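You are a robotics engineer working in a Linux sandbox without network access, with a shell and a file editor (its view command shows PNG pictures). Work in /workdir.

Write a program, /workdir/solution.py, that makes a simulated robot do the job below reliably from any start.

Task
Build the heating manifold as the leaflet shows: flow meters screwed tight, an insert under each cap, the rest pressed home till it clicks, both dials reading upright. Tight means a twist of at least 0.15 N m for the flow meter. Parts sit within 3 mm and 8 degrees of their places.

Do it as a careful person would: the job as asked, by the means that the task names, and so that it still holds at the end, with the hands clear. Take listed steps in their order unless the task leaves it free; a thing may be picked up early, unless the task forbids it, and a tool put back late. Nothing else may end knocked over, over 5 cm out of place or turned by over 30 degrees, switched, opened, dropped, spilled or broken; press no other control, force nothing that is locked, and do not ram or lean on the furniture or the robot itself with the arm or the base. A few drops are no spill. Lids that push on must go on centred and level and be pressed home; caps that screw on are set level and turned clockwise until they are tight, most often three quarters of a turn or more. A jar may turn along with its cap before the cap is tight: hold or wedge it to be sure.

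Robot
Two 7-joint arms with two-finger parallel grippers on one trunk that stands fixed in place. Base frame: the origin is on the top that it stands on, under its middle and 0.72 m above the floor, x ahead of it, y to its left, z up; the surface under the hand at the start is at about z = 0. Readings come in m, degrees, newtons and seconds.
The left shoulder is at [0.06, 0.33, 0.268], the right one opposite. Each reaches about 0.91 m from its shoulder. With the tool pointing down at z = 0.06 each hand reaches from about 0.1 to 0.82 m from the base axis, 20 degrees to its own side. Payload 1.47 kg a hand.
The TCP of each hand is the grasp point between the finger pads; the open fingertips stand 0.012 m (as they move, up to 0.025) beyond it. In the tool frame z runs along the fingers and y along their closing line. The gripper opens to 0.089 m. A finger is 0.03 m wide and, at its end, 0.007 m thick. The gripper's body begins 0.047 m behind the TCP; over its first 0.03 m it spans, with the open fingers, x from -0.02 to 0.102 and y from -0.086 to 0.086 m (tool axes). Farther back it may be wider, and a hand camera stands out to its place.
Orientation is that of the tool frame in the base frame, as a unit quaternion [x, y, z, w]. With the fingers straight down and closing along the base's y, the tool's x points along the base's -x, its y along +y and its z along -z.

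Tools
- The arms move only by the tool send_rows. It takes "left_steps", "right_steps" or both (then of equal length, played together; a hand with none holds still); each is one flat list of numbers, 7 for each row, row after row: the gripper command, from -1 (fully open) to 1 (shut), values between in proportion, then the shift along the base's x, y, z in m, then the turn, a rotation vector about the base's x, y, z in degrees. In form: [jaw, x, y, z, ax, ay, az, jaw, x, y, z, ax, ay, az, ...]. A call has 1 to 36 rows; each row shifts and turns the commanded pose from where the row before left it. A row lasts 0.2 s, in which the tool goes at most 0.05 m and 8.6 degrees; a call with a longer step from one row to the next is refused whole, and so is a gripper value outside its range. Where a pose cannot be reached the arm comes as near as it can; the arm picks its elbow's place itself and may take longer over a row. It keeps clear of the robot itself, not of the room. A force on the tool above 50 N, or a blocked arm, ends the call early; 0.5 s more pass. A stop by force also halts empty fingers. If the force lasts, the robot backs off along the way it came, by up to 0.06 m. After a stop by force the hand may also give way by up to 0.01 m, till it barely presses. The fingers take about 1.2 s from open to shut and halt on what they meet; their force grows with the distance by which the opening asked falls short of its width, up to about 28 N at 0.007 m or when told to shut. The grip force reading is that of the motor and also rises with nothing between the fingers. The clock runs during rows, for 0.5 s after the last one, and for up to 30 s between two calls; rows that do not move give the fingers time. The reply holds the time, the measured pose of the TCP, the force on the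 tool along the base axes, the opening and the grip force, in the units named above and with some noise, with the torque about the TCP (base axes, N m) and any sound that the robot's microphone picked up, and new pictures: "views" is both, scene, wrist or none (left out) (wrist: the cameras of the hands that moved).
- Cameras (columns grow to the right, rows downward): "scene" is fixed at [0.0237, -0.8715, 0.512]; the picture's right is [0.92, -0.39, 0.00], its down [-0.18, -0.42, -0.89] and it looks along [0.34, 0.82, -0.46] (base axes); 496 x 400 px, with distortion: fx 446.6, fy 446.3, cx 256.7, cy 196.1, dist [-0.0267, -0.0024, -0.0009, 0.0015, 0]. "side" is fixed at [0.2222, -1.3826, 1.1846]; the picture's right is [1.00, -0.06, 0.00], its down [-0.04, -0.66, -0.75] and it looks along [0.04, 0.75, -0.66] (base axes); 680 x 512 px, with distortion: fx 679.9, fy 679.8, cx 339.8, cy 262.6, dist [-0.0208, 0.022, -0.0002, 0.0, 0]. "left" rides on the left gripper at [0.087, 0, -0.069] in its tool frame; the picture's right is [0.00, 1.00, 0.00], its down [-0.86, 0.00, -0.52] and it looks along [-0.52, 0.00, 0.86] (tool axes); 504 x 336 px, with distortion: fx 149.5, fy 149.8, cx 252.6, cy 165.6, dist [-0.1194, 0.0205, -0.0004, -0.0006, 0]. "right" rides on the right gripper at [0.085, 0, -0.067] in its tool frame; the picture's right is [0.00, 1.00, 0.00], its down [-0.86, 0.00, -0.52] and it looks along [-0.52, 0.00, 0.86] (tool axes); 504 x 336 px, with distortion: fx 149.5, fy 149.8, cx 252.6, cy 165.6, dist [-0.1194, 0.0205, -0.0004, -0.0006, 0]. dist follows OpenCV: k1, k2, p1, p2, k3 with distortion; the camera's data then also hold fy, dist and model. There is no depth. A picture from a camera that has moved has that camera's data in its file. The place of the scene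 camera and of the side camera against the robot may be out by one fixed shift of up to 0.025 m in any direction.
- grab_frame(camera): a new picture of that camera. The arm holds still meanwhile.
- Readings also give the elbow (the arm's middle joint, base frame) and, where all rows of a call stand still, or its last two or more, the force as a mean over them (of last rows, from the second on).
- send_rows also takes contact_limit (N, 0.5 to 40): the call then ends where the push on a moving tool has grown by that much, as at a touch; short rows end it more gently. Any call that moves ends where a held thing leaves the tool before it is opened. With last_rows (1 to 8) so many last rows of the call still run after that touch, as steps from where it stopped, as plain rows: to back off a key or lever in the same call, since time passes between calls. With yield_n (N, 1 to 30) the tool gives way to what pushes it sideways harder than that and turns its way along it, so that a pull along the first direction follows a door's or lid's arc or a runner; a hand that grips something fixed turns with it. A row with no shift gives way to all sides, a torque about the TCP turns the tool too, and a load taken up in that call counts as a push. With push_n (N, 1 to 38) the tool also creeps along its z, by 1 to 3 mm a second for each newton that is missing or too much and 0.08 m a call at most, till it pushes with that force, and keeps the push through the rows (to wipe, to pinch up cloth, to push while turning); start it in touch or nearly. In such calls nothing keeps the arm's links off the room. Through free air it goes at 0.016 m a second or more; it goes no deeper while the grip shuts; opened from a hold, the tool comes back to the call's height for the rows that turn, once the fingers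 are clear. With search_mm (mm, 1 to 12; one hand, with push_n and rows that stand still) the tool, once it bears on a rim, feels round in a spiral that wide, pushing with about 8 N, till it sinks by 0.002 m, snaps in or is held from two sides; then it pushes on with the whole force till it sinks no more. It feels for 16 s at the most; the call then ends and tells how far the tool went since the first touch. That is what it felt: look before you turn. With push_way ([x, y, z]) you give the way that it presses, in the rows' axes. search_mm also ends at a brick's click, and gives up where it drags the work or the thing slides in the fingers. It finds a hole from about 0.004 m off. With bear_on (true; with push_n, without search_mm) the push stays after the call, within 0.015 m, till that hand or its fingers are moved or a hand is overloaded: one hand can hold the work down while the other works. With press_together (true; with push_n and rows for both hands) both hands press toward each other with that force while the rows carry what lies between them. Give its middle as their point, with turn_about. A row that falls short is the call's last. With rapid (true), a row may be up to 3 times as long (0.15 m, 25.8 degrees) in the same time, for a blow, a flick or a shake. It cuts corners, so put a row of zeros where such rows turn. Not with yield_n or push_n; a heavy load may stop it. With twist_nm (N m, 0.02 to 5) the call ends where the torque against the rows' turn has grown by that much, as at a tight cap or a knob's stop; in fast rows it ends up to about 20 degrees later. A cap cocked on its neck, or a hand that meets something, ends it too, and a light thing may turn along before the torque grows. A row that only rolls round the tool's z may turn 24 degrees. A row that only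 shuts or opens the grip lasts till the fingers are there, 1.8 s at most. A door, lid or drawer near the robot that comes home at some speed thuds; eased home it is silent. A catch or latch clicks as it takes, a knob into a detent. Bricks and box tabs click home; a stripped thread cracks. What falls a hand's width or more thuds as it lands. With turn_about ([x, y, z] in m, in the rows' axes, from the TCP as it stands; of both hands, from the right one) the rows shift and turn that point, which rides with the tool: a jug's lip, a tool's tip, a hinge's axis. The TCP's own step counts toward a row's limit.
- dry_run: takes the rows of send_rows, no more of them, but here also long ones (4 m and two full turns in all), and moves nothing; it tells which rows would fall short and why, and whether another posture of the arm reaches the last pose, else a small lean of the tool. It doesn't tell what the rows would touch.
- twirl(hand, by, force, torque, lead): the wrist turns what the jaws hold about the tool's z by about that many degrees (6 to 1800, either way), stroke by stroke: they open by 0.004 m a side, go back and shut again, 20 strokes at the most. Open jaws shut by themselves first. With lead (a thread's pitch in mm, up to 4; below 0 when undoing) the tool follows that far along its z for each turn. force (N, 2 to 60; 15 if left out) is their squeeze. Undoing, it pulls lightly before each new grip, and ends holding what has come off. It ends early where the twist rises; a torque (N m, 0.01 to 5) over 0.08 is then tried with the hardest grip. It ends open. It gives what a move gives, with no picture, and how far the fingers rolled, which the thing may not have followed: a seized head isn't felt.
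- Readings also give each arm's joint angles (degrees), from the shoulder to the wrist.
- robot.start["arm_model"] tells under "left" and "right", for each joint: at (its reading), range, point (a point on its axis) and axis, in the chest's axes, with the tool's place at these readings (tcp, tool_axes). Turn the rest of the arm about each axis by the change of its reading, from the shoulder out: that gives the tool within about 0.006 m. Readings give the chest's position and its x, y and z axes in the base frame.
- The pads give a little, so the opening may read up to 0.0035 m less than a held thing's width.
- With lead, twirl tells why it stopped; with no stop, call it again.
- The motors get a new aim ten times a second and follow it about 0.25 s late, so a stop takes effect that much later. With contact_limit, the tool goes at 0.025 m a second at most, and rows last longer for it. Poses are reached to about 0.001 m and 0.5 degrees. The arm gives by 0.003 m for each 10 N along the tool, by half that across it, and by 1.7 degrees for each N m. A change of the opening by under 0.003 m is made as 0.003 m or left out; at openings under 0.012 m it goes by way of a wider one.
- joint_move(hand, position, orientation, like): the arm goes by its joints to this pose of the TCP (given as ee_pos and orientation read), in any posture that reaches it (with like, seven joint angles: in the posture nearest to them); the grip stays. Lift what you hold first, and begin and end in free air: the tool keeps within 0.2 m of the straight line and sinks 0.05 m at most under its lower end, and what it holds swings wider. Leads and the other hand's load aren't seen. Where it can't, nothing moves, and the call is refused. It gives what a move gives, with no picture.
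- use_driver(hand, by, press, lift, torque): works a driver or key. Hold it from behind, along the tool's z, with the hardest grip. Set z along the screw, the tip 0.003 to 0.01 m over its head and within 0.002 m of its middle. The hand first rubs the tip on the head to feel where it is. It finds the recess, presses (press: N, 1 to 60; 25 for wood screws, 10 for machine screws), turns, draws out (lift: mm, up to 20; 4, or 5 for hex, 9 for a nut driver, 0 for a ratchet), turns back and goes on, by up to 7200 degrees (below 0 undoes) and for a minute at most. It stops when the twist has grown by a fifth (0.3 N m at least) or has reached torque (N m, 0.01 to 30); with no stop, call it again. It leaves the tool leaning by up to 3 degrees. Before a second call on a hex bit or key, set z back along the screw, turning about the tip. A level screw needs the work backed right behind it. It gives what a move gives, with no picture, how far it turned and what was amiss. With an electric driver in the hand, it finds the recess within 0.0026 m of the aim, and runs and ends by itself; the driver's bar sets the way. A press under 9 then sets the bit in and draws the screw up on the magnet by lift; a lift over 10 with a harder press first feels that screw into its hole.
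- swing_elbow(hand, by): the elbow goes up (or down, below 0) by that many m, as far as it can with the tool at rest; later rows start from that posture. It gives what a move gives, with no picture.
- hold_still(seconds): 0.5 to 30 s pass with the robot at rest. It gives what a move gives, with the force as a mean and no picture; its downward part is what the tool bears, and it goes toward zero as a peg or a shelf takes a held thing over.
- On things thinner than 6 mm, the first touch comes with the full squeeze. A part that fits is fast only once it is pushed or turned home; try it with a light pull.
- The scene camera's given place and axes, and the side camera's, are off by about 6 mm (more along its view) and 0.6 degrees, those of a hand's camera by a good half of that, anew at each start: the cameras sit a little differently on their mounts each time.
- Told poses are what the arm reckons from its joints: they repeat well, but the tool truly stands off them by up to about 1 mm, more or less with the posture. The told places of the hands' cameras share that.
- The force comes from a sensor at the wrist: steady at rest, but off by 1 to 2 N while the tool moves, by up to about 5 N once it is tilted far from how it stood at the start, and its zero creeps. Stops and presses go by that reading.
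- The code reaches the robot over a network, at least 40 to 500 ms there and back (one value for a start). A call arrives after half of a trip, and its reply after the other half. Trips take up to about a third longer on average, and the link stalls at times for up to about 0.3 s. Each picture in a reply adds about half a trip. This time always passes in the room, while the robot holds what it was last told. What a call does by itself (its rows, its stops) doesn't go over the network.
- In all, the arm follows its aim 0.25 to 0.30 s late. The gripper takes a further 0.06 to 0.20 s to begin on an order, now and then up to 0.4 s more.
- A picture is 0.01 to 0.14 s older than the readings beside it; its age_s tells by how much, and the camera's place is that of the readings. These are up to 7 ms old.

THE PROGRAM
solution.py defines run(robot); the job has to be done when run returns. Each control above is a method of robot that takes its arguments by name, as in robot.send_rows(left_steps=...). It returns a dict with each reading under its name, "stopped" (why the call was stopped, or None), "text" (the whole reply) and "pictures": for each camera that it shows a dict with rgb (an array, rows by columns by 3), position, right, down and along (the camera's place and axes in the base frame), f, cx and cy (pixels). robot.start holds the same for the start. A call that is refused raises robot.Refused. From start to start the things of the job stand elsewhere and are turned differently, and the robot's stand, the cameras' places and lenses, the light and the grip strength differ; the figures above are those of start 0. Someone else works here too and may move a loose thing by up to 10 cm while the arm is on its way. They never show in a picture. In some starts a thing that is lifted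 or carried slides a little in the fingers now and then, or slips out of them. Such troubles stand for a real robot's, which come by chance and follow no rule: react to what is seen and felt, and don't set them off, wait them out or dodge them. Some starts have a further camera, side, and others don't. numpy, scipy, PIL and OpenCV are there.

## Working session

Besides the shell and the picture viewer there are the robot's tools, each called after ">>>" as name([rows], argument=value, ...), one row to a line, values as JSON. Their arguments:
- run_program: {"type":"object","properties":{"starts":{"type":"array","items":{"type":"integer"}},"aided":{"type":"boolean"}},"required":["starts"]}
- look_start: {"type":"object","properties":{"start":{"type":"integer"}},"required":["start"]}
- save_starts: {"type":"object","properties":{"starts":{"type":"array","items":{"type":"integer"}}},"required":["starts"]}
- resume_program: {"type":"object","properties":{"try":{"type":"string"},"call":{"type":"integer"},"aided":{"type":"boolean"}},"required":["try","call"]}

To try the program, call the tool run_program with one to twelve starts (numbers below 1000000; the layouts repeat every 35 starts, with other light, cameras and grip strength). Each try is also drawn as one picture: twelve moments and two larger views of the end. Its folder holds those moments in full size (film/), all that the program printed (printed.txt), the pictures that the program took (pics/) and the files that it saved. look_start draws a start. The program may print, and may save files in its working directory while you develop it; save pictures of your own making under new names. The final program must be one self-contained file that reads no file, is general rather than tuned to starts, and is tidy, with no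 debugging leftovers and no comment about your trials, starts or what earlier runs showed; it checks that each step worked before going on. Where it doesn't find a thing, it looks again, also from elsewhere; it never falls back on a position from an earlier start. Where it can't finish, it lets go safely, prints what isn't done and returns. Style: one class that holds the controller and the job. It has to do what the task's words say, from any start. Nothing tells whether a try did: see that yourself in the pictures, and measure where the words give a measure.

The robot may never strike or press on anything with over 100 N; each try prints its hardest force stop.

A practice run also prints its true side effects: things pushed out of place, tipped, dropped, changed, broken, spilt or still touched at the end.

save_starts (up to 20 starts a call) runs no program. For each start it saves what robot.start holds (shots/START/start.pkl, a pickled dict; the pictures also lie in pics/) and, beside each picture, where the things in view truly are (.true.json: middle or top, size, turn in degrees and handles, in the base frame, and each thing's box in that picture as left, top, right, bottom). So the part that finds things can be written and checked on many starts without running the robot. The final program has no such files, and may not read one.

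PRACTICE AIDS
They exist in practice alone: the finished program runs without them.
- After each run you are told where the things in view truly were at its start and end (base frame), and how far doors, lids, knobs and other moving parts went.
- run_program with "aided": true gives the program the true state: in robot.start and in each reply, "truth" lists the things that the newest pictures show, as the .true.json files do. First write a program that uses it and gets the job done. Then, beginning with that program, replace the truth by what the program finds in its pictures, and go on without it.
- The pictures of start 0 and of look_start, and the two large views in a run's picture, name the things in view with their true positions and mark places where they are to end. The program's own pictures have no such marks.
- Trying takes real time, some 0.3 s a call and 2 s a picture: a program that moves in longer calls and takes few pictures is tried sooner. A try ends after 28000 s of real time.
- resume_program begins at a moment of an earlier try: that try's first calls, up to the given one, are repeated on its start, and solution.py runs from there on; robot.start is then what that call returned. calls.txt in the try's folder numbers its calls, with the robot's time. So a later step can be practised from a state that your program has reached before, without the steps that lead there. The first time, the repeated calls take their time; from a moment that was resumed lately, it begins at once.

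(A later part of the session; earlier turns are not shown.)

>>> run_program(starts=[10,3,28,14,15,22,25,32,7,27,8,13], aided=true)

```text
start 10: the program ran to its end; ended at 998 s after 366 calls; force stops 0; side effects: none; picture: runs/014_start10/film.png
truly, at the start (base frame, m): valve insert middle [0.254, 0.372, 0.024], turned -75.0 degrees; valve insert middle [0.268, 0.319, 0.024], turned -75.0 degrees; valve insert middle [0.283, 0.266, 0.024], turned -75.0 degrees; valve insert middle [0.297, 0.213, 0.024], turned -75.0 degrees; flow meter middle [0.311, 0.388, 0.044], turned -75.0 degrees; blue valve cap middle [0.119, -0.163, 0.015], turned -69.0 degrees; flow meter middle [0.326, 0.335, 0.044], turned -75.0 degrees; blue valve cap middle [0.208, -0.182, 0.015], turned -107.0 degrees; flow meter middle [0.34, 0.282, 0.044], turned -75.0 degrees; blue valve cap middle [0.26, -0.311, 0.015], turned -107.0 degrees; flow meter middle [0.355, 0.229, 0.044], turned -75.0 degrees; blue valve cap middle [0.282, -0.195, 0.015], turned -103.0 degrees; air vent middle [0.254, -0.378, 0.043], turned -75.0 degrees; red thermometer middle [0.194, -0.394, 0.023], turned -75.0 degrees; red handle middle [0.482, -0.236, 0.01], turned -105.0 degrees; air vent middle [0.272, -0.448, 0.043], turned -75.0 degrees
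truly, at the end (base frame, m): valve insert middle [0.258, 0.035, 0.083], turned -91.0 degrees; valve insert middle [0.258, -0.02, 0.083], turned -76.0 degrees; valve insert middle [0.258, -0.075, 0.083], turned -90.0 degrees; valve insert middle [0.258, 0.09, 0.083], turned -44.0 degrees; flow meter middle [0.388, 0.035, 0.097], turned -117.0 degrees; blue valve cap middle [0.258, 0.09, 0.09], turned -173.0 degrees; flow meter middle [0.388, -0.02, 0.097], turned -118.0 degrees; blue valve cap middle [0.258, -0.02, 0.09], turned -68.0 degrees; flow meter middle [0.388, -0.075, 0.097], turned -117.0 degrees; blue valve cap middle [0.258, 0.035, 0.09], turned -91.0 degrees; flow meter middle [0.388, 0.09, 0.097], turned -105.0 degrees; blue valve cap middle [0.258, -0.075, 0.09], turned -72.0 degrees; air vent middle [0.388, -0.138, 0.094], turned -60.0 degrees; red thermometer middle [0.388, 0.152, 0.082], turned -91.0 degrees; red handle middle [0.388, 0.215, 0.081], turned -90.0 degrees; air vent middle [0.258, -0.138, 0.094], turned -6.0 degrees

start 3: the program ran to its end; ended at 964 s after 369 calls; force stops 0; side effects: none; picture: runs/014_start3/film.png
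truly, at the start (base frame, m): valve insert middle [0.175, 0.675, 0.024], turned -83.0 degrees; valve insert middle [0.181, 0.621, 0.024], turned -83.0 degrees; valve insert middle [0.188, 0.566, 0.024], turned -83.0 degrees; valve insert middle [0.194, 0.511, 0.024], turned -83.0 degrees; flow meter middle [0.234, 0.682, 0.044], turned -83.0 degrees; blue valve cap middle [0.174, -0.057, 0.015], turned -57.0 degrees; flow meter middle [0.241, 0.628, 0.044], turned -83.0 degrees; blue valve cap middle [0.191, 0.038, 0.015], turned -61.0 degrees; flow meter middle [0.247, 0.573, 0.044], turned -83.0 degrees; blue valve cap middle [0.31, -0.096, 0.015], turned -94.0 degrees; flow meter middle [0.254, 0.519, 0.044], turned -83.0 degrees; blue valve cap middle [0.285, -0.011, 0.015], turned -88.0 degrees; air vent middle [0.335, -0.173, 0.043], turned -99.0 degrees; red thermometer middle [0.274, -0.163, 0.023], turned -99.0 degrees; red handle middle [0.358, -0.036, 0.01], turned -78.0 degrees; air vent middle [0.323, -0.244, 0.043], turned -99.0 degrees
truly, at the end (base frame, m): valve insert middle [0.258, 0.18, 0.083], turned 172.0 degrees; valve insert middle [0.258, 0.125, 0.083], turned 172.0 degrees; valve insert middle [0.258, 0.29, 0.083], turned -158.0 degrees; flow meter middle [0.388, 0.235, 0.097], turned -156.0 degrees; blue valve cap middle [0.258, 0.18, 0.09], turned -26.0 degrees; flow meter middle [0.388, 0.18, 0.097], turned -172.0 degrees; blue valve cap middle [0.258, 0.235, 0.09], turned -16.0 degrees; flow meter middle [0.388, 0.125, 0.097], turned 147.0 degrees; blue valve cap middle [0.258, 0.29, 0.09], turned -79.0 degrees; flow meter middle [0.388, 0.29, 0.097], turned -111.0 degrees; blue valve cap middle [0.258, 0.125, 0.09], turned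 -73.0 degrees; air vent middle [0.388, 0.062, 0.094], turned -85.0 degrees; red thermometer middle [0.388, 0.352, 0.082], turned -91.0 degrees; red handle middle [0.388, 0.415, 0.081], turned -90.0 degrees; air vent middle [0.258, 0.062, 0.094], turned -69.0 degrees; blue thermometer middle [0.258, 0.352, 0.082], turned -90.0 degrees

start 28: the program ran to its end; ended at 911 s after 408 calls; force stops 0; side effects: none; picture: runs/014_start28/film.png
truly, at the start (base frame, m): valve insert middle [0.22, 0.59, 0.024], turned -126.0 degrees; valve insert middle [0.187, 0.546, 0.024], turned -126.0 degrees; valve insert middle [0.155, 0.501, 0.024], turned -126.0 degrees; valve insert middle [0.122, 0.457, 0.024], turned -126.0 degrees; flow meter middle [0.268, 0.554, 0.044], turned -126.0 degrees; blue valve cap middle [0.17, -0.134, 0.015], turned -92.0 degrees; flow meter middle [0.236, 0.51, 0.044], turned -126.0 degrees; blue valve cap middle [0.114, 0.011, 0.015], turned -80.0 degrees; flow meter middle [0.203, 0.466, 0.044], turned -126.0 degrees; blue valve cap middle [0.338, -0.191, 0.015], turned -117.0 degrees; flow meter middle [0.17, 0.421, 0.044], turned -126.0 degrees; blue valve cap middle [0.264, -0.103, 0.015], turned -63.0 degrees; air vent middle [0.413, -0.274, 0.043], turned -75.0 degrees; red thermometer middle [0.354, -0.291, 0.023], turned -75.0 degrees; red handle middle [0.441, -0.067, 0.01], turned -109.0 degrees; air vent middle [0.433, -0.344, 0.043], turned -75.0 degrees
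truly, at the end (base frame, m): valve insert middle [0.258, 0.025, 0.083], turned 106.0 degrees; valve insert middle [0.258, 0.08, 0.083], turned 128.0 degrees; valve insert middle [0.258, 0.19, 0.083], turned -51.0 degrees; flow meter middle [0.388, 0.025, 0.097], turned 146.0 degrees; blue valve cap middle [0.258, 0.025, 0.09], turned -77.0 degrees; flow meter middle [0.388, 0.08, 0.097], turned 147.0 degrees; blue valve cap middle [0.258, 0.19, 0.09], turned -109.0 degrees; flow meter middle [0.388, 0.19, 0.097], turned -107.0 degrees; blue valve cap middle [0.258, 0.135, 0.09], turned -102.0 degrees; flow meter middle [0.388, 0.135, 0.097], turned 103.0 degrees; blue valve cap middle [0.258, 0.08, 0.09], turned -63.0 degrees; air vent middle [0.388, -0.038, 0.094], turned -45.0 degrees; red thermometer middle [0.388, 0.252, 0.082], turned -90.0 degrees; red handle middle [0.441, -0.067, 0.01], turned -109.0 degrees; air vent middle [0.258, -0.038, 0.094], turned -13.0 degrees; blue thermometer middle [0.258, 0.252, 0.082], turned -89.0 degrees
Not done: handle red

start 14: the program ran to its end; ended at 675 s after 217 calls; force stops 0; side effects: manifold cap is still touched; picture: runs/014_start14/film.png
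truly, at the start (base frame, m): valve insert middle [0.228, 0.736, 0.024], turned -69.0 degrees; valve insert middle [0.248, 0.685, 0.024], turned -69.0 degrees; valve insert middle [0.268, 0.634, 0.024], turned -69.0 degrees; valve insert middle [0.288, 0.583, 0.024], turned -69.0 degrees; flow meter middle [0.283, 0.758, 0.044], turned -69.0 degrees; blue valve cap middle [0.128, 0.091, 0.015], turned -102.0 degrees; flow meter middle [0.304, 0.707, 0.044], turned -69.0 degrees; blue valve cap middle [0.224, 0.124, 0.015], turned -95.0 degrees; flow meter middle [0.324, 0.656, 0.044], turned -69.0 degrees; blue valve cap middle [0.333, 0.008, 0.015], turned -59.0 degrees; flow meter middle [0.344, 0.605, 0.044], turned -69.0 degrees; blue valve cap middle [0.343, 0.115, 0.015], turned -59.0 degrees; air vent middle [0.218, -0.054, 0.043], turned -60.0 degrees; red thermometer middle [0.164, -0.085, 0.023], turned -60.0 degrees; red handle middle [0.494, 0.159, 0.01], turned -112.0 degrees; air vent middle [0.254, -0.116, 0.043], turned -60.0 degrees
truly, at the end (base frame, m): valve insert middle [0.258, 0.39, 0.083], turned -113.0 degrees; valve insert middle [0.258, 0.335, 0.083], turned -129.0 degrees; valve insert middle [0.258, 0.225, 0.083], turned -159.0 degrees; valve insert middle [0.258, 0.28, 0.083], turned -128.0 degrees; flow meter middle [0.388, 0.39, 0.097], turned -129.0 degrees; blue valve cap middle [0.244, -0.33, 0.61], turned -177.0 degrees; flow meter middle [0.388, 0.335, 0.097], turned -128.0 degrees; blue valve cap middle [0.224, 0.124, 0.015], turned -95.0 degrees; flow meter middle [0.388, 0.225, 0.097], turned -144.0 degrees; blue valve cap middle [0.258, 0.28, 0.09], turned -28.0 degrees; flow meter middle [0.388, 0.28, 0.097], turned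 -128.0 degrees; blue valve cap middle [0.258, 0.225, 0.09], turned -60.0 degrees; air vent middle [0.218, -0.054, 0.043], turned -60.0 degrees; red thermometer middle [0.164, -0.085, 0.023], turned -60.0 degrees; red handle middle [0.494, 0.159, 0.01], turned -112.0 degrees; air vent middle [0.254, -0.116, 0.043], turned -60.0 degrees
Not done: cap blue

start 15: the program ran to its end; ended at 1057 s after 366 calls; force stops 1, the hardest at 50 N; side effects: none; picture: runs/014_start15/film.png
truly, at the start (base frame, m): valve insert middle [0.169, 0.76, 0.024], turned -90.0 degrees; valve insert middle [0.169, 0.705, 0.024], turned -90.0 degrees; valve insert middle [0.168, 0.65, 0.024], turned -90.0 degrees; valve insert middle [0.168, 0.595, 0.024], turned -90.0 degrees; flow meter middle [0.229, 0.76, 0.044], turned -90.0 degrees; blue valve cap middle [0.179, 0.078, 0.015], turned -93.0 degrees; flow meter middle [0.229, 0.705, 0.044], turned -90.0 degrees; blue valve cap middle [0.113, 0.192, 0.015], turned -100.0 degrees; flow meter middle [0.228, 0.65, 0.044], turned -90.0 degrees; blue valve cap middle [0.41, 0.098, 0.015], turned -82.0 degrees; flow meter middle [0.228, 0.595, 0.044], turned -90.0 degrees; blue valve cap middle [0.321, 0.039, 0.015], turned -64.0 degrees; air vent middle [0.234, -0.09, 0.043], turned -106.0 degrees; red thermometer middle [0.175, -0.073, 0.023], turned -106.0 degrees; red handle middle [0.355, 0.111, 0.01], turned -70.0 degrees; air vent middle [0.215, -0.159, 0.043], turned -106.0 degrees
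truly, at the end (base frame, m): valve insert middle [0.258, 0.39, 0.083], turned -151.0 degrees; valve insert middle [0.258, 0.335, 0.083], turned -166.0 degrees; valve insert middle [0.258, 0.28, 0.083], turned 180.0 degrees; valve insert middle [0.258, 0.225, 0.083], turned 165.0 degrees; flow meter middle [0.388, 0.39, 0.097], turned -147.0 degrees; blue valve cap middle [0.258, 0.335, 0.09], turned -93.0 degrees; flow meter middle [0.388, 0.225, 0.097], turned -162.0 degrees; blue valve cap middle [0.258, 0.39, 0.09], turned 4.0 degrees; flow meter middle [0.388, 0.335, 0.097], turned -148.0 degrees; blue valve cap middle [0.258, 0.28, 0.09], turned -82.0 degrees; flow meter middle [0.388, 0.28, 0.097], turned -178.0 degrees; blue valve cap middle [0.258, 0.225, 0.09], turned -32.0 degrees; air vent middle [0.388, 0.162, 0.094], turned -60.0 degrees; red thermometer middle [0.388, 0.452, 0.082], turned -90.0 degrees; red handle middle [0.388, 0.515, 0.081], turned -90.0 degrees; air vent middle [0.258, 0.162, 0.094], turned -60.0 degrees

start 22: the program crashed; ended at 743 s after 260 calls; force stops 0; side effects: none; picture: runs/014_start22/film.png
truly, at the start (base frame, m): valve insert middle [0.203, 0.443, 0.024], turned -73.0 degrees; valve insert middle [0.22, 0.39, 0.024], turned -73.0 degrees; valve insert middle [0.236, 0.338, 0.024], turned -73.0 degrees; valve insert middle [0.253, 0.285, 0.024], turned -73.0 degrees; flow meter middle [0.26, 0.461, 0.044], turned -73.0 degrees; blue valve cap middle [0.145, -0.277, 0.015], turned -84.0 degrees; flow meter middle [0.277, 0.408, 0.044], turned -73.0 degrees; blue valve cap middle [0.203, -0.276, 0.015], turned -94.0 degrees; flow meter middle [0.293, 0.356, 0.044], turned -73.0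 degrees; blue valve cap middle [0.207, -0.342, 0.015], turned -60.0 degrees; flow meter middle [0.31, 0.303, 0.044], turned -73.0 degrees; blue valve cap middle [0.315, -0.301, 0.015], turned -62.0 degrees; air vent middle [0.244, -0.426, 0.043], turned -103.0 degrees; red thermometer middle [0.184, -0.412, 0.023], turned -103.0 degrees; red handle middle [0.436, -0.219, 0.01], turned -109.0 degrees; air vent middle [0.228, -0.496, 0.043], turned -103.0 degrees
truly, at the end (base frame, m): valve insert middle [0.258, 0.04, 0.083], turned -162.0 degrees; valve insert middle [0.258, -0.015, 0.083], turned -118.0 degrees; valve insert middle [0.258, -0.07, 0.083], turned -73.0 degrees; valve insert middle [0.258, -0.125, 0.083], turned -117.0 degrees; flow meter middle [0.388, -0.07, 0.097], turned -177.0 degrees; blue valve cap middle [0.145, -0.277, 0.015], turned -84.0 degrees; flow meter middle [0.388, 0.04, 0.097], turned -140.0 degrees; blue valve cap middle [0.258, -0.125, 0.09], turned -95.0 degrees; flow meter middle [0.388, -0.015, 0.097], turned -115.0 degrees; blue valve cap middle [0.258, -0.015, 0.09], turned -46.0 degrees; flow meter middle [0.388, -0.125, 0.097], turned -119.0 degrees; blue valve cap middle [0.258, -0.07, 0.09], turned -32.0 degrees; air vent middle [0.244, -0.426, 0.043], turned -103.0 degrees; red thermometer middle [0.184, -0.412, 0.023], turned -103.0 degrees; red handle middle [0.436, -0.219, 0.01], turned -109.0 degrees; air vent middle [0.228, -0.496, 0.043], turned -103.0 degrees
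Traceback (most recent call last):
  File "solution.py", line 1253, in run
    ManifoldBuilder(robot).run()
    ~~~~~~~~~~~~~~~~~~~~~~~~~~^^
  File "solution.py", line 1224, in run
    job.done = self.carry_out(job)
               ~~~~~~~~~~~~~~^^^^^
  File "solution.py", line 1206, in carry_out
    if not self.fetch(job):
           ~~~~~~~~~~^^^^^
  File "solution.py", line 1050, in fetch
    plan = self.approach(job)
  File "solution.py", line 1033, in approach
    self.take_over(hand)
    ~~~~~~~~~~~~~~^^^^^^
  File "solution.py", line 459, in take_over
    raise RuntimeError(f'the {other} arm found no way to its parking place')
RuntimeError: the left arm found no way to its parking place

start 25: the program ran to its end; ended at 999 s after 360 calls; force stops 0; side effects: none; picture: runs/014_start25/film.png
truly, at the start (base frame, m): valve insert middle [0.154, 0.653, 0.024], turned -93.0 degrees; valve insert middle [0.151, 0.598, 0.024], turned -93.0 degrees; valve insert middle [0.148, 0.543, 0.024], turned -93.0 degrees; valve insert middle [0.146, 0.488, 0.024], turned -93.0 degrees; flow meter middle [0.214, 0.65, 0.044], turned -93.0 degrees; blue valve cap middle [0.138, -0.047, 0.015], turned -121.0 degrees; flow meter middle [0.211, 0.595, 0.044], turned -93.0 degrees; blue valve cap middle [0.18, 0.047, 0.015], turned -112.0 degrees; flow meter middle [0.208, 0.54, 0.044], turned -93.0 degrees; blue valve cap middle [0.419, -0.014, 0.015], turned -54.0 degrees; flow meter middle [0.206, 0.485, 0.044], turned -93.0 degrees; blue valve cap middle [0.278, -0.051, 0.015], turned -104.0 degrees; air vent middle [0.374, -0.21, 0.043], turned -120.0 degrees; red thermometer middle [0.32, -0.179, 0.023], turned -120.0 degrees; red handle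 middle [0.461, 0.085, 0.01], turned -96.0 degrees; air vent middle [0.337, -0.273, 0.043], turned -120.0 degrees
truly, at the end (base frame, m): valve insert middle [0.258, 0.125, 0.083], turned 148.0 degrees; valve insert middle [0.258, 0.18, 0.083], turned 148.0 degrees; flow meter middle [0.388, 0.18, 0.097], turned 178.0 degrees; blue valve cap middle [0.258, 0.29, 0.09], turned -90.0 degrees; flow meter middle [0.388, 0.125, 0.097], turned 140.0 degrees; blue valve cap middle [0.258, 0.235, 0.09], turned -50.0 degrees; flow meter middle [0.388, 0.235, 0.097], turned -180.0 degrees; blue valve cap middle [0.258, 0.18, 0.09], turned -51.0 degrees; flow meter middle [0.388, 0.29, 0.097], turned 76.0 degrees; blue valve cap middle [0.258, 0.125, 0.09], turned -89.0 degrees; air vent middle [0.388, 0.062, 0.094], turned -106.0 degrees; red thermometer middle [0.388, 0.352, 0.082], turned -91.0 degrees; red handle middle [0.461, 0.085, 0.01], turned -96.0 degrees; air vent middle [0.258, 0.062, 0.094], turned -135.0 degrees; blue thermometer middle [0.258, 0.352, 0.082], turned -91.0 degrees; blue handle middle [0.258, 0.415, 0.081], turned -90.0 degrees
Not done: handle red

start 32: the program ran to its end; ended at 1083 s after 361 calls; force stops 0; side effects: none; picture: runs/014_start32/film.png
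truly, at the start (base frame, m): valve insert middle [0.191, 0.641, 0.024], turned -88.0 degrees; valve insert middle [0.194, 0.586, 0.024], turned -88.0 degrees; valve insert middle [0.196, 0.531, 0.024], turned -88.0 degrees; valve insert middle [0.198, 0.476, 0.024], turned -88.0 degrees; flow meter middle [0.251, 0.644, 0.044], turned -88.0 degrees; blue valve cap middle [0.191, -0.107, 0.015], turned -113.0 degrees; flow meter middle [0.254, 0.589, 0.044], turned -88.0 degrees; blue valve cap middle [0.177, -0.009, 0.015], turned -113.0 degrees; flow meter middle [0.256, 0.534, 0.044], turned -88.0 degrees; blue valve cap middle [0.356, -0.071, 0.015], turned -84.0 degrees; flow meter middle [0.258, 0.479, 0.044], turned -88.0 degrees; blue valve cap middle [0.265, 0.001, 0.015], turned -111.0 degrees; air vent middle [0.393, -0.179, 0.043], turned -109.0 degrees; red thermometer middle [0.334, -0.159, 0.023], turned -109.0 degrees; red handle middle [0.349, 0.022, 0.01], turned -73.0 degrees; air vent middle [0.37, -0.247, 0.043], turned -109.0 degrees
truly, at the end (base frame, m): valve insert middle [0.258, 0.125, 0.083], turned 167.0 degrees; valve insert middle [0.258, 0.18, 0.083], turned 168.0 degrees; valve insert middle [0.258, 0.235, 0.083], turned -178.0 degrees; valve insert middle [0.258, 0.29, 0.083], turned -125.0 degrees; flow meter middle [0.388, 0.125, 0.097], turned -175.0 degrees; blue valve cap middle [0.258, 0.235, 0.09], turned -68.0 degrees; flow meter middle [0.388, 0.18, 0.097], turned -174.0 degrees; blue valve cap middle [0.258, 0.18, 0.09], turned -72.0 degrees; flow meter middle [0.388, 0.235, 0.097], turned -131.0 degrees; blue valve cap middle [0.258, 0.29, 0.09], turned -41.0 degrees; flow meter middle [0.388, 0.29, 0.097],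 turned -117.0 degrees; blue valve cap middle [0.258, 0.125, 0.09], turned -95.0 degrees; air vent middle [0.388, 0.062, 0.094], turned -78.0 degrees; red thermometer middle [0.388, 0.352, 0.082], turned -90.0 degrees; red handle middle [0.349, 0.022, 0.01], turned -73.0 degrees; air vent middle [0.258, 0.062, 0.094], turned -64.0 degrees
Not done: handle red

start 7: the program ran to its end; ended at 1064 s after 375 calls; force stops 0; side effects: manifold handle red is still touched; picture: runs/014_start7/film.png
truly, at the start (base frame, m): valve insert middle [0.231, 0.356, 0.024], turned -61.0 degrees; valve insert middle [0.258, 0.308, 0.024], turned -61.0 degrees; valve insert middle [0.284, 0.26, 0.024], turned -61.0 degrees; valve insert middle [0.311, 0.212, 0.024], turned -61.0 degrees; flow meter middle [0.284, 0.385, 0.044], turned -61.0 degrees; blue valve cap middle [0.167, -0.353, 0.015], turned -92.0 degrees; flow meter middle [0.31, 0.337, 0.044], turned -61.0 degrees; blue valve cap middle [0.172, -0.277, 0.015], turned -50.0 degrees; flow meter middle [0.337, 0.289, 0.044], turned -61.0 degrees; blue valve cap middle [0.244, -0.258, 0.015], turned -94.0 degrees; flow meter middle [0.363, 0.241, 0.044], turned -61.0 degrees; blue valve cap middle [0.3, -0.293, 0.015], turned -98.0 degrees; air vent middle [0.335, -0.45, 0.043], turned -101.0 degrees; red thermometer middle [0.274, -0.439, 0.023], turned -101.0 degrees; red handle middle [0.371, -0.242, 0.01], turned -83.0 degrees; air vent middle [0.321, -0.521, 0.043], turned -101.0 degrees
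truly, at the end (base frame, m): valve insert middle [0.258, 0.04, 0.083], turned -137.0 degrees; valve insert middle [0.258, -0.015, 0.083], turned -120.0 degrees; flow meter middle [0.388, 0.04, 0.097], turned -106.0 degrees; blue valve cap middle [0.258, -0.015, 0.09], turned -153.0 degrees; flow meter middle [0.388, -0.015, 0.097], turned -104.0 degrees; blue valve cap middle [0.258, 0.04, 0.09], turned -110.0 degrees; flow meter middle [0.388, -0.07, 0.097], turned -120.0 degrees; blue valve cap middle [0.258, -0.125, 0.09], turned -77.0 degrees; flow meter middle [0.388, -0.125, 0.097], turned -103.0 degrees; blue valve cap middle [0.258, -0.07, 0.09], turned -98.0 degrees; air vent middle [0.388, -0.188, 0.094], turned -56.0 degrees; red thermometer middle [0.388, 0.102, 0.082], turned -90.0 degrees; red handle middle [0.243, -0.33, 0.604], turned -1.0 degrees; air vent middle [0.258, -0.188, 0.094], turned -25.0 degrees; blue thermometer middle [0.258, 0.102, 0.082], turned -89.0 degrees; blue handle middle [0.402, -0.318, 0.01], turned -103.0 degrees
Not done: handle red

start 27: the program ran to its end; ended at 908 s after 360 calls; force stops 1, the hardest at 50 N; side effects: none; picture: runs/014_start27/film.png
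truly, at the start (base frame, m): valve insert middle [0.346, 0.424, 0.024], turned -89.0 degrees; valve insert middle [0.347, 0.369, 0.024], turned -89.0 degrees; valve insert middle [0.348, 0.314, 0.024], turned -89.0 degrees; valve insert middle [0.348, 0.259, 0.024], turned -89.0 degrees; flow meter middle [0.406, 0.425, 0.044], turned -89.0 degrees; blue valve cap middle [0.231, -0.302, 0.015], turned -72.0 degrees; flow meter middle [0.407, 0.37, 0.044], turned -89.0 degrees; blue valve cap middle [0.108, -0.165, 0.015], turned -83.0 degrees; flow meter middle [0.408, 0.315, 0.044], turned -89.0 degrees; blue valve cap middle [0.204, -0.161, 0.015], turned -92.0 degrees; flow meter middle [0.408, 0.261, 0.044], turned -89.0 degrees; blue valve cap middle [0.268, -0.209, 0.015], turned -116.0 degrees; air vent middle [0.276, -0.379, 0.043], turned -62.0 degrees; red thermometer middle [0.221, -0.408, 0.023], turned -62.0 degrees; red handle middle [0.344, -0.238, 0.01], turned -99.0 degrees; air vent middle [0.309, -0.443, 0.043], turned -62.0 degrees
truly, at the end (base frame, m): valve insert middle [0.258, 0.035, 0.083], turned -149.0 degrees; valve insert middle [0.258, 0.09, 0.083], turned -150.0 degrees; valve insert middle [0.258, -0.02, 0.083], turned -147.0 degrees; valve insert middle [0.258, -0.075, 0.083], turned -134.0 degrees; flow meter middle [0.388, 0.035, 0.097], turned -145.0 degrees; blue valve cap middle [0.258, -0.02, 0.09], turned -71.0 degrees; flow meter middle [0.388, -0.02, 0.097], turned -148.0 degrees; blue valve cap middle [0.258, 0.09, 0.09], turned 157.0 degrees; flow meter middle [0.388, -0.075, 0.097], turned -130.0 degrees; blue valve cap middle [0.258, 0.035, 0.09], turned -32.0 degrees; flow meter middle [0.388, 0.09, 0.097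], turned -103.0 degrees; blue valve cap middle [0.258, -0.075, 0.09], turned -115.0 degrees; air vent middle [0.388, -0.138, 0.094], turned -48.0 degrees; red thermometer middle [0.388, 0.152, 0.082], turned -89.0 degrees; red handle middle [0.388, 0.215, 0.081], turned -90.0 degrees; air vent middle [0.258, -0.138, 0.094], turned -3.0 degrees

start 8: the program ran to its end; ended at 998 s after 373 calls; force stops 0; side effects: none; picture: runs/014_start8/film.png
truly, at the start (base frame, m): valve insert middle [0.2, 0.657, 0.024], turned -112.0 degrees; valve insert middle [0.18, 0.605, 0.024], turned -112.0 degrees; valve insert middle [0.16, 0.554, 0.024], turned -112.0 degrees; valve insert middle [0.14, 0.503, 0.024], turned -112.0 degrees; flow meter middle [0.256, 0.635, 0.044], turned -112.0 degrees; blue valve cap middle [0.23, -0.076, 0.015], turned -118.0 degrees; flow meter middle [0.236, 0.583, 0.044], turned -112.0 degrees; blue valve cap middle [0.243, -0.016, 0.015], turned -76.0 degrees; flow meter middle [0.216, 0.532, 0.044], turned -112.0 degrees; blue valve cap middle [0.318, -0.076, 0.015], turned -84.0 degrees; flow meter middle [0.195, 0.481, 0.044], turned -112.0 degrees; blue valve cap middle [0.309, -0.001, 0.015], turned -70.0 degrees; air vent middle [0.325, -0.149, 0.043], turned -79.0 degrees; red thermometer middle [0.264, -0.16, 0.023], turned -79.0 degrees; red handle middle [0.375, -0.01, 0.01], turned -90.0 degrees; air vent middle [0.339, -0.219, 0.043], turned -79.0 degrees
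truly, at the end (base frame, m): valve insert middle [0.258, 0.125, 0.083], turned 130.0 degrees; valve insert middle [0.258, 0.18, 0.083], turned 143.0 degrees; valve insert middle [0.258, 0.235, 0.083], turned 159.0 degrees; valve insert middle [0.258, 0.29, 0.083], turned 175.0 degrees; flow meter middle [0.388, 0.125, 0.097], turned 159.0 degrees; blue valve cap middle [0.258, 0.235, 0.09], turned -87.0 degrees; flow meter middle [0.388, 0.18, 0.097], turned 174.0 degrees; blue valve cap middle [0.258, 0.18, 0.09], turned -60.0 degrees; flow meter middle [0.388, 0.235, 0.097], turned -173.0 degrees; blue valve cap middle [0.258, 0.29, 0.09], turned -38.0 degrees; flow meter middle [0.388, 0.29, 0.097], turned 31.0 degrees; blue valve cap middle [0.258, 0.125, 0.09], turned -56.0 degrees; air vent middle [0.388, 0.062, 0.094], turned -64.0 degrees; red thermometer middle [0.388, 0.352, 0.082], turned -90.0 degrees; red handle middle [0.388, 0.415, 0.081], turned -90.0 degrees; air vent middle [0.258, 0.062, 0.094], turned -35.0 degrees

start 13: the program ran to its end; ended at 422 s after 130 calls; force stops 0; side effects: manifold meter is still touched; picture: runs/014_start13/film.png
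truly, at the start (base frame, m): valve insert middle [0.19, 0.669, 0.024], turned -124.0 degrees; valve insert middle [0.16, 0.624, 0.024], turned -124.0 degrees; valve insert middle [0.129, 0.578, 0.024], turned -124.0 degrees; valve insert middle [0.098, 0.532, 0.024], turned -124.0 degrees; flow meter middle [0.24, 0.636, 0.044], turned -124.0 degrees; blue valve cap middle [0.168, 0.135, 0.015], turned -94.0 degrees; flow meter middle [0.209, 0.59, 0.044], turned -124.0 degrees; blue valve cap middle [0.305, 0.148, 0.015], turned -89.0 degrees; flow meter middle [0.179, 0.545, 0.044], turned -124.0 degrees; blue valve cap middle [0.384, -0.023, 0.015], turned -89.0 degrees; flow meter middle [0.148, 0.499, 0.044], turned -124.0 degrees; blue valve cap middle [0.176, 0.069, 0.015], turned -53.0 degrees; air vent middle [0.297, -0.052, 0.043], turned -74.0 degrees; red thermometer middle [0.237, -0.069, 0.023], turned -74.0 degrees; red handle middle [0.366, 0.093, 0.01], turned -105.0 degrees; air vent middle [0.317, -0.121, 0.043], turned -74.0 degrees
truly, at the end (base frame, m): valve insert middle [0.19, 0.67, 0.024], turned -124.0 degrees; valve insert middle [0.16, 0.624, 0.024], turned -124.0 degrees; valve insert middle [0.13, 0.579, 0.024], turned -124.0 degrees; valve insert middle [0.099, 0.533, 0.024], turned -124.0 degrees; flow meter middle [0.388, 0.225, 0.097], turned 163.0 degrees; blue valve cap middle [0.168, 0.135, 0.015], turned -94.0 degrees; flow meter middle [0.388, 0.28, 0.097], turned 170.0 degrees; blue valve cap middle [0.305, 0.148, 0.015], turned -89.0 degrees; flow meter middle [0.388, 0.335, 0.097], turned 179.0 degrees; blue valve cap middle [0.384, -0.023, 0.015], turned -89.0 degrees; flow meter middle [0.247, 0.33, 0.618],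 turned 77.0 degrees; blue valve cap middle [0.176, 0.069, 0.015], turned -53.0 degrees; air vent middle [0.297, -0.052, 0.043], turned -74.0 degrees; red thermometer middle [0.237, -0.069, 0.023], turned -74.0 degrees; red handle middle [0.366, 0.093, 0.01], turned -105.0 degrees; air vent middle [0.317, -0.121, 0.043], turned -74.0 degrees
Not done: flow meter red
```

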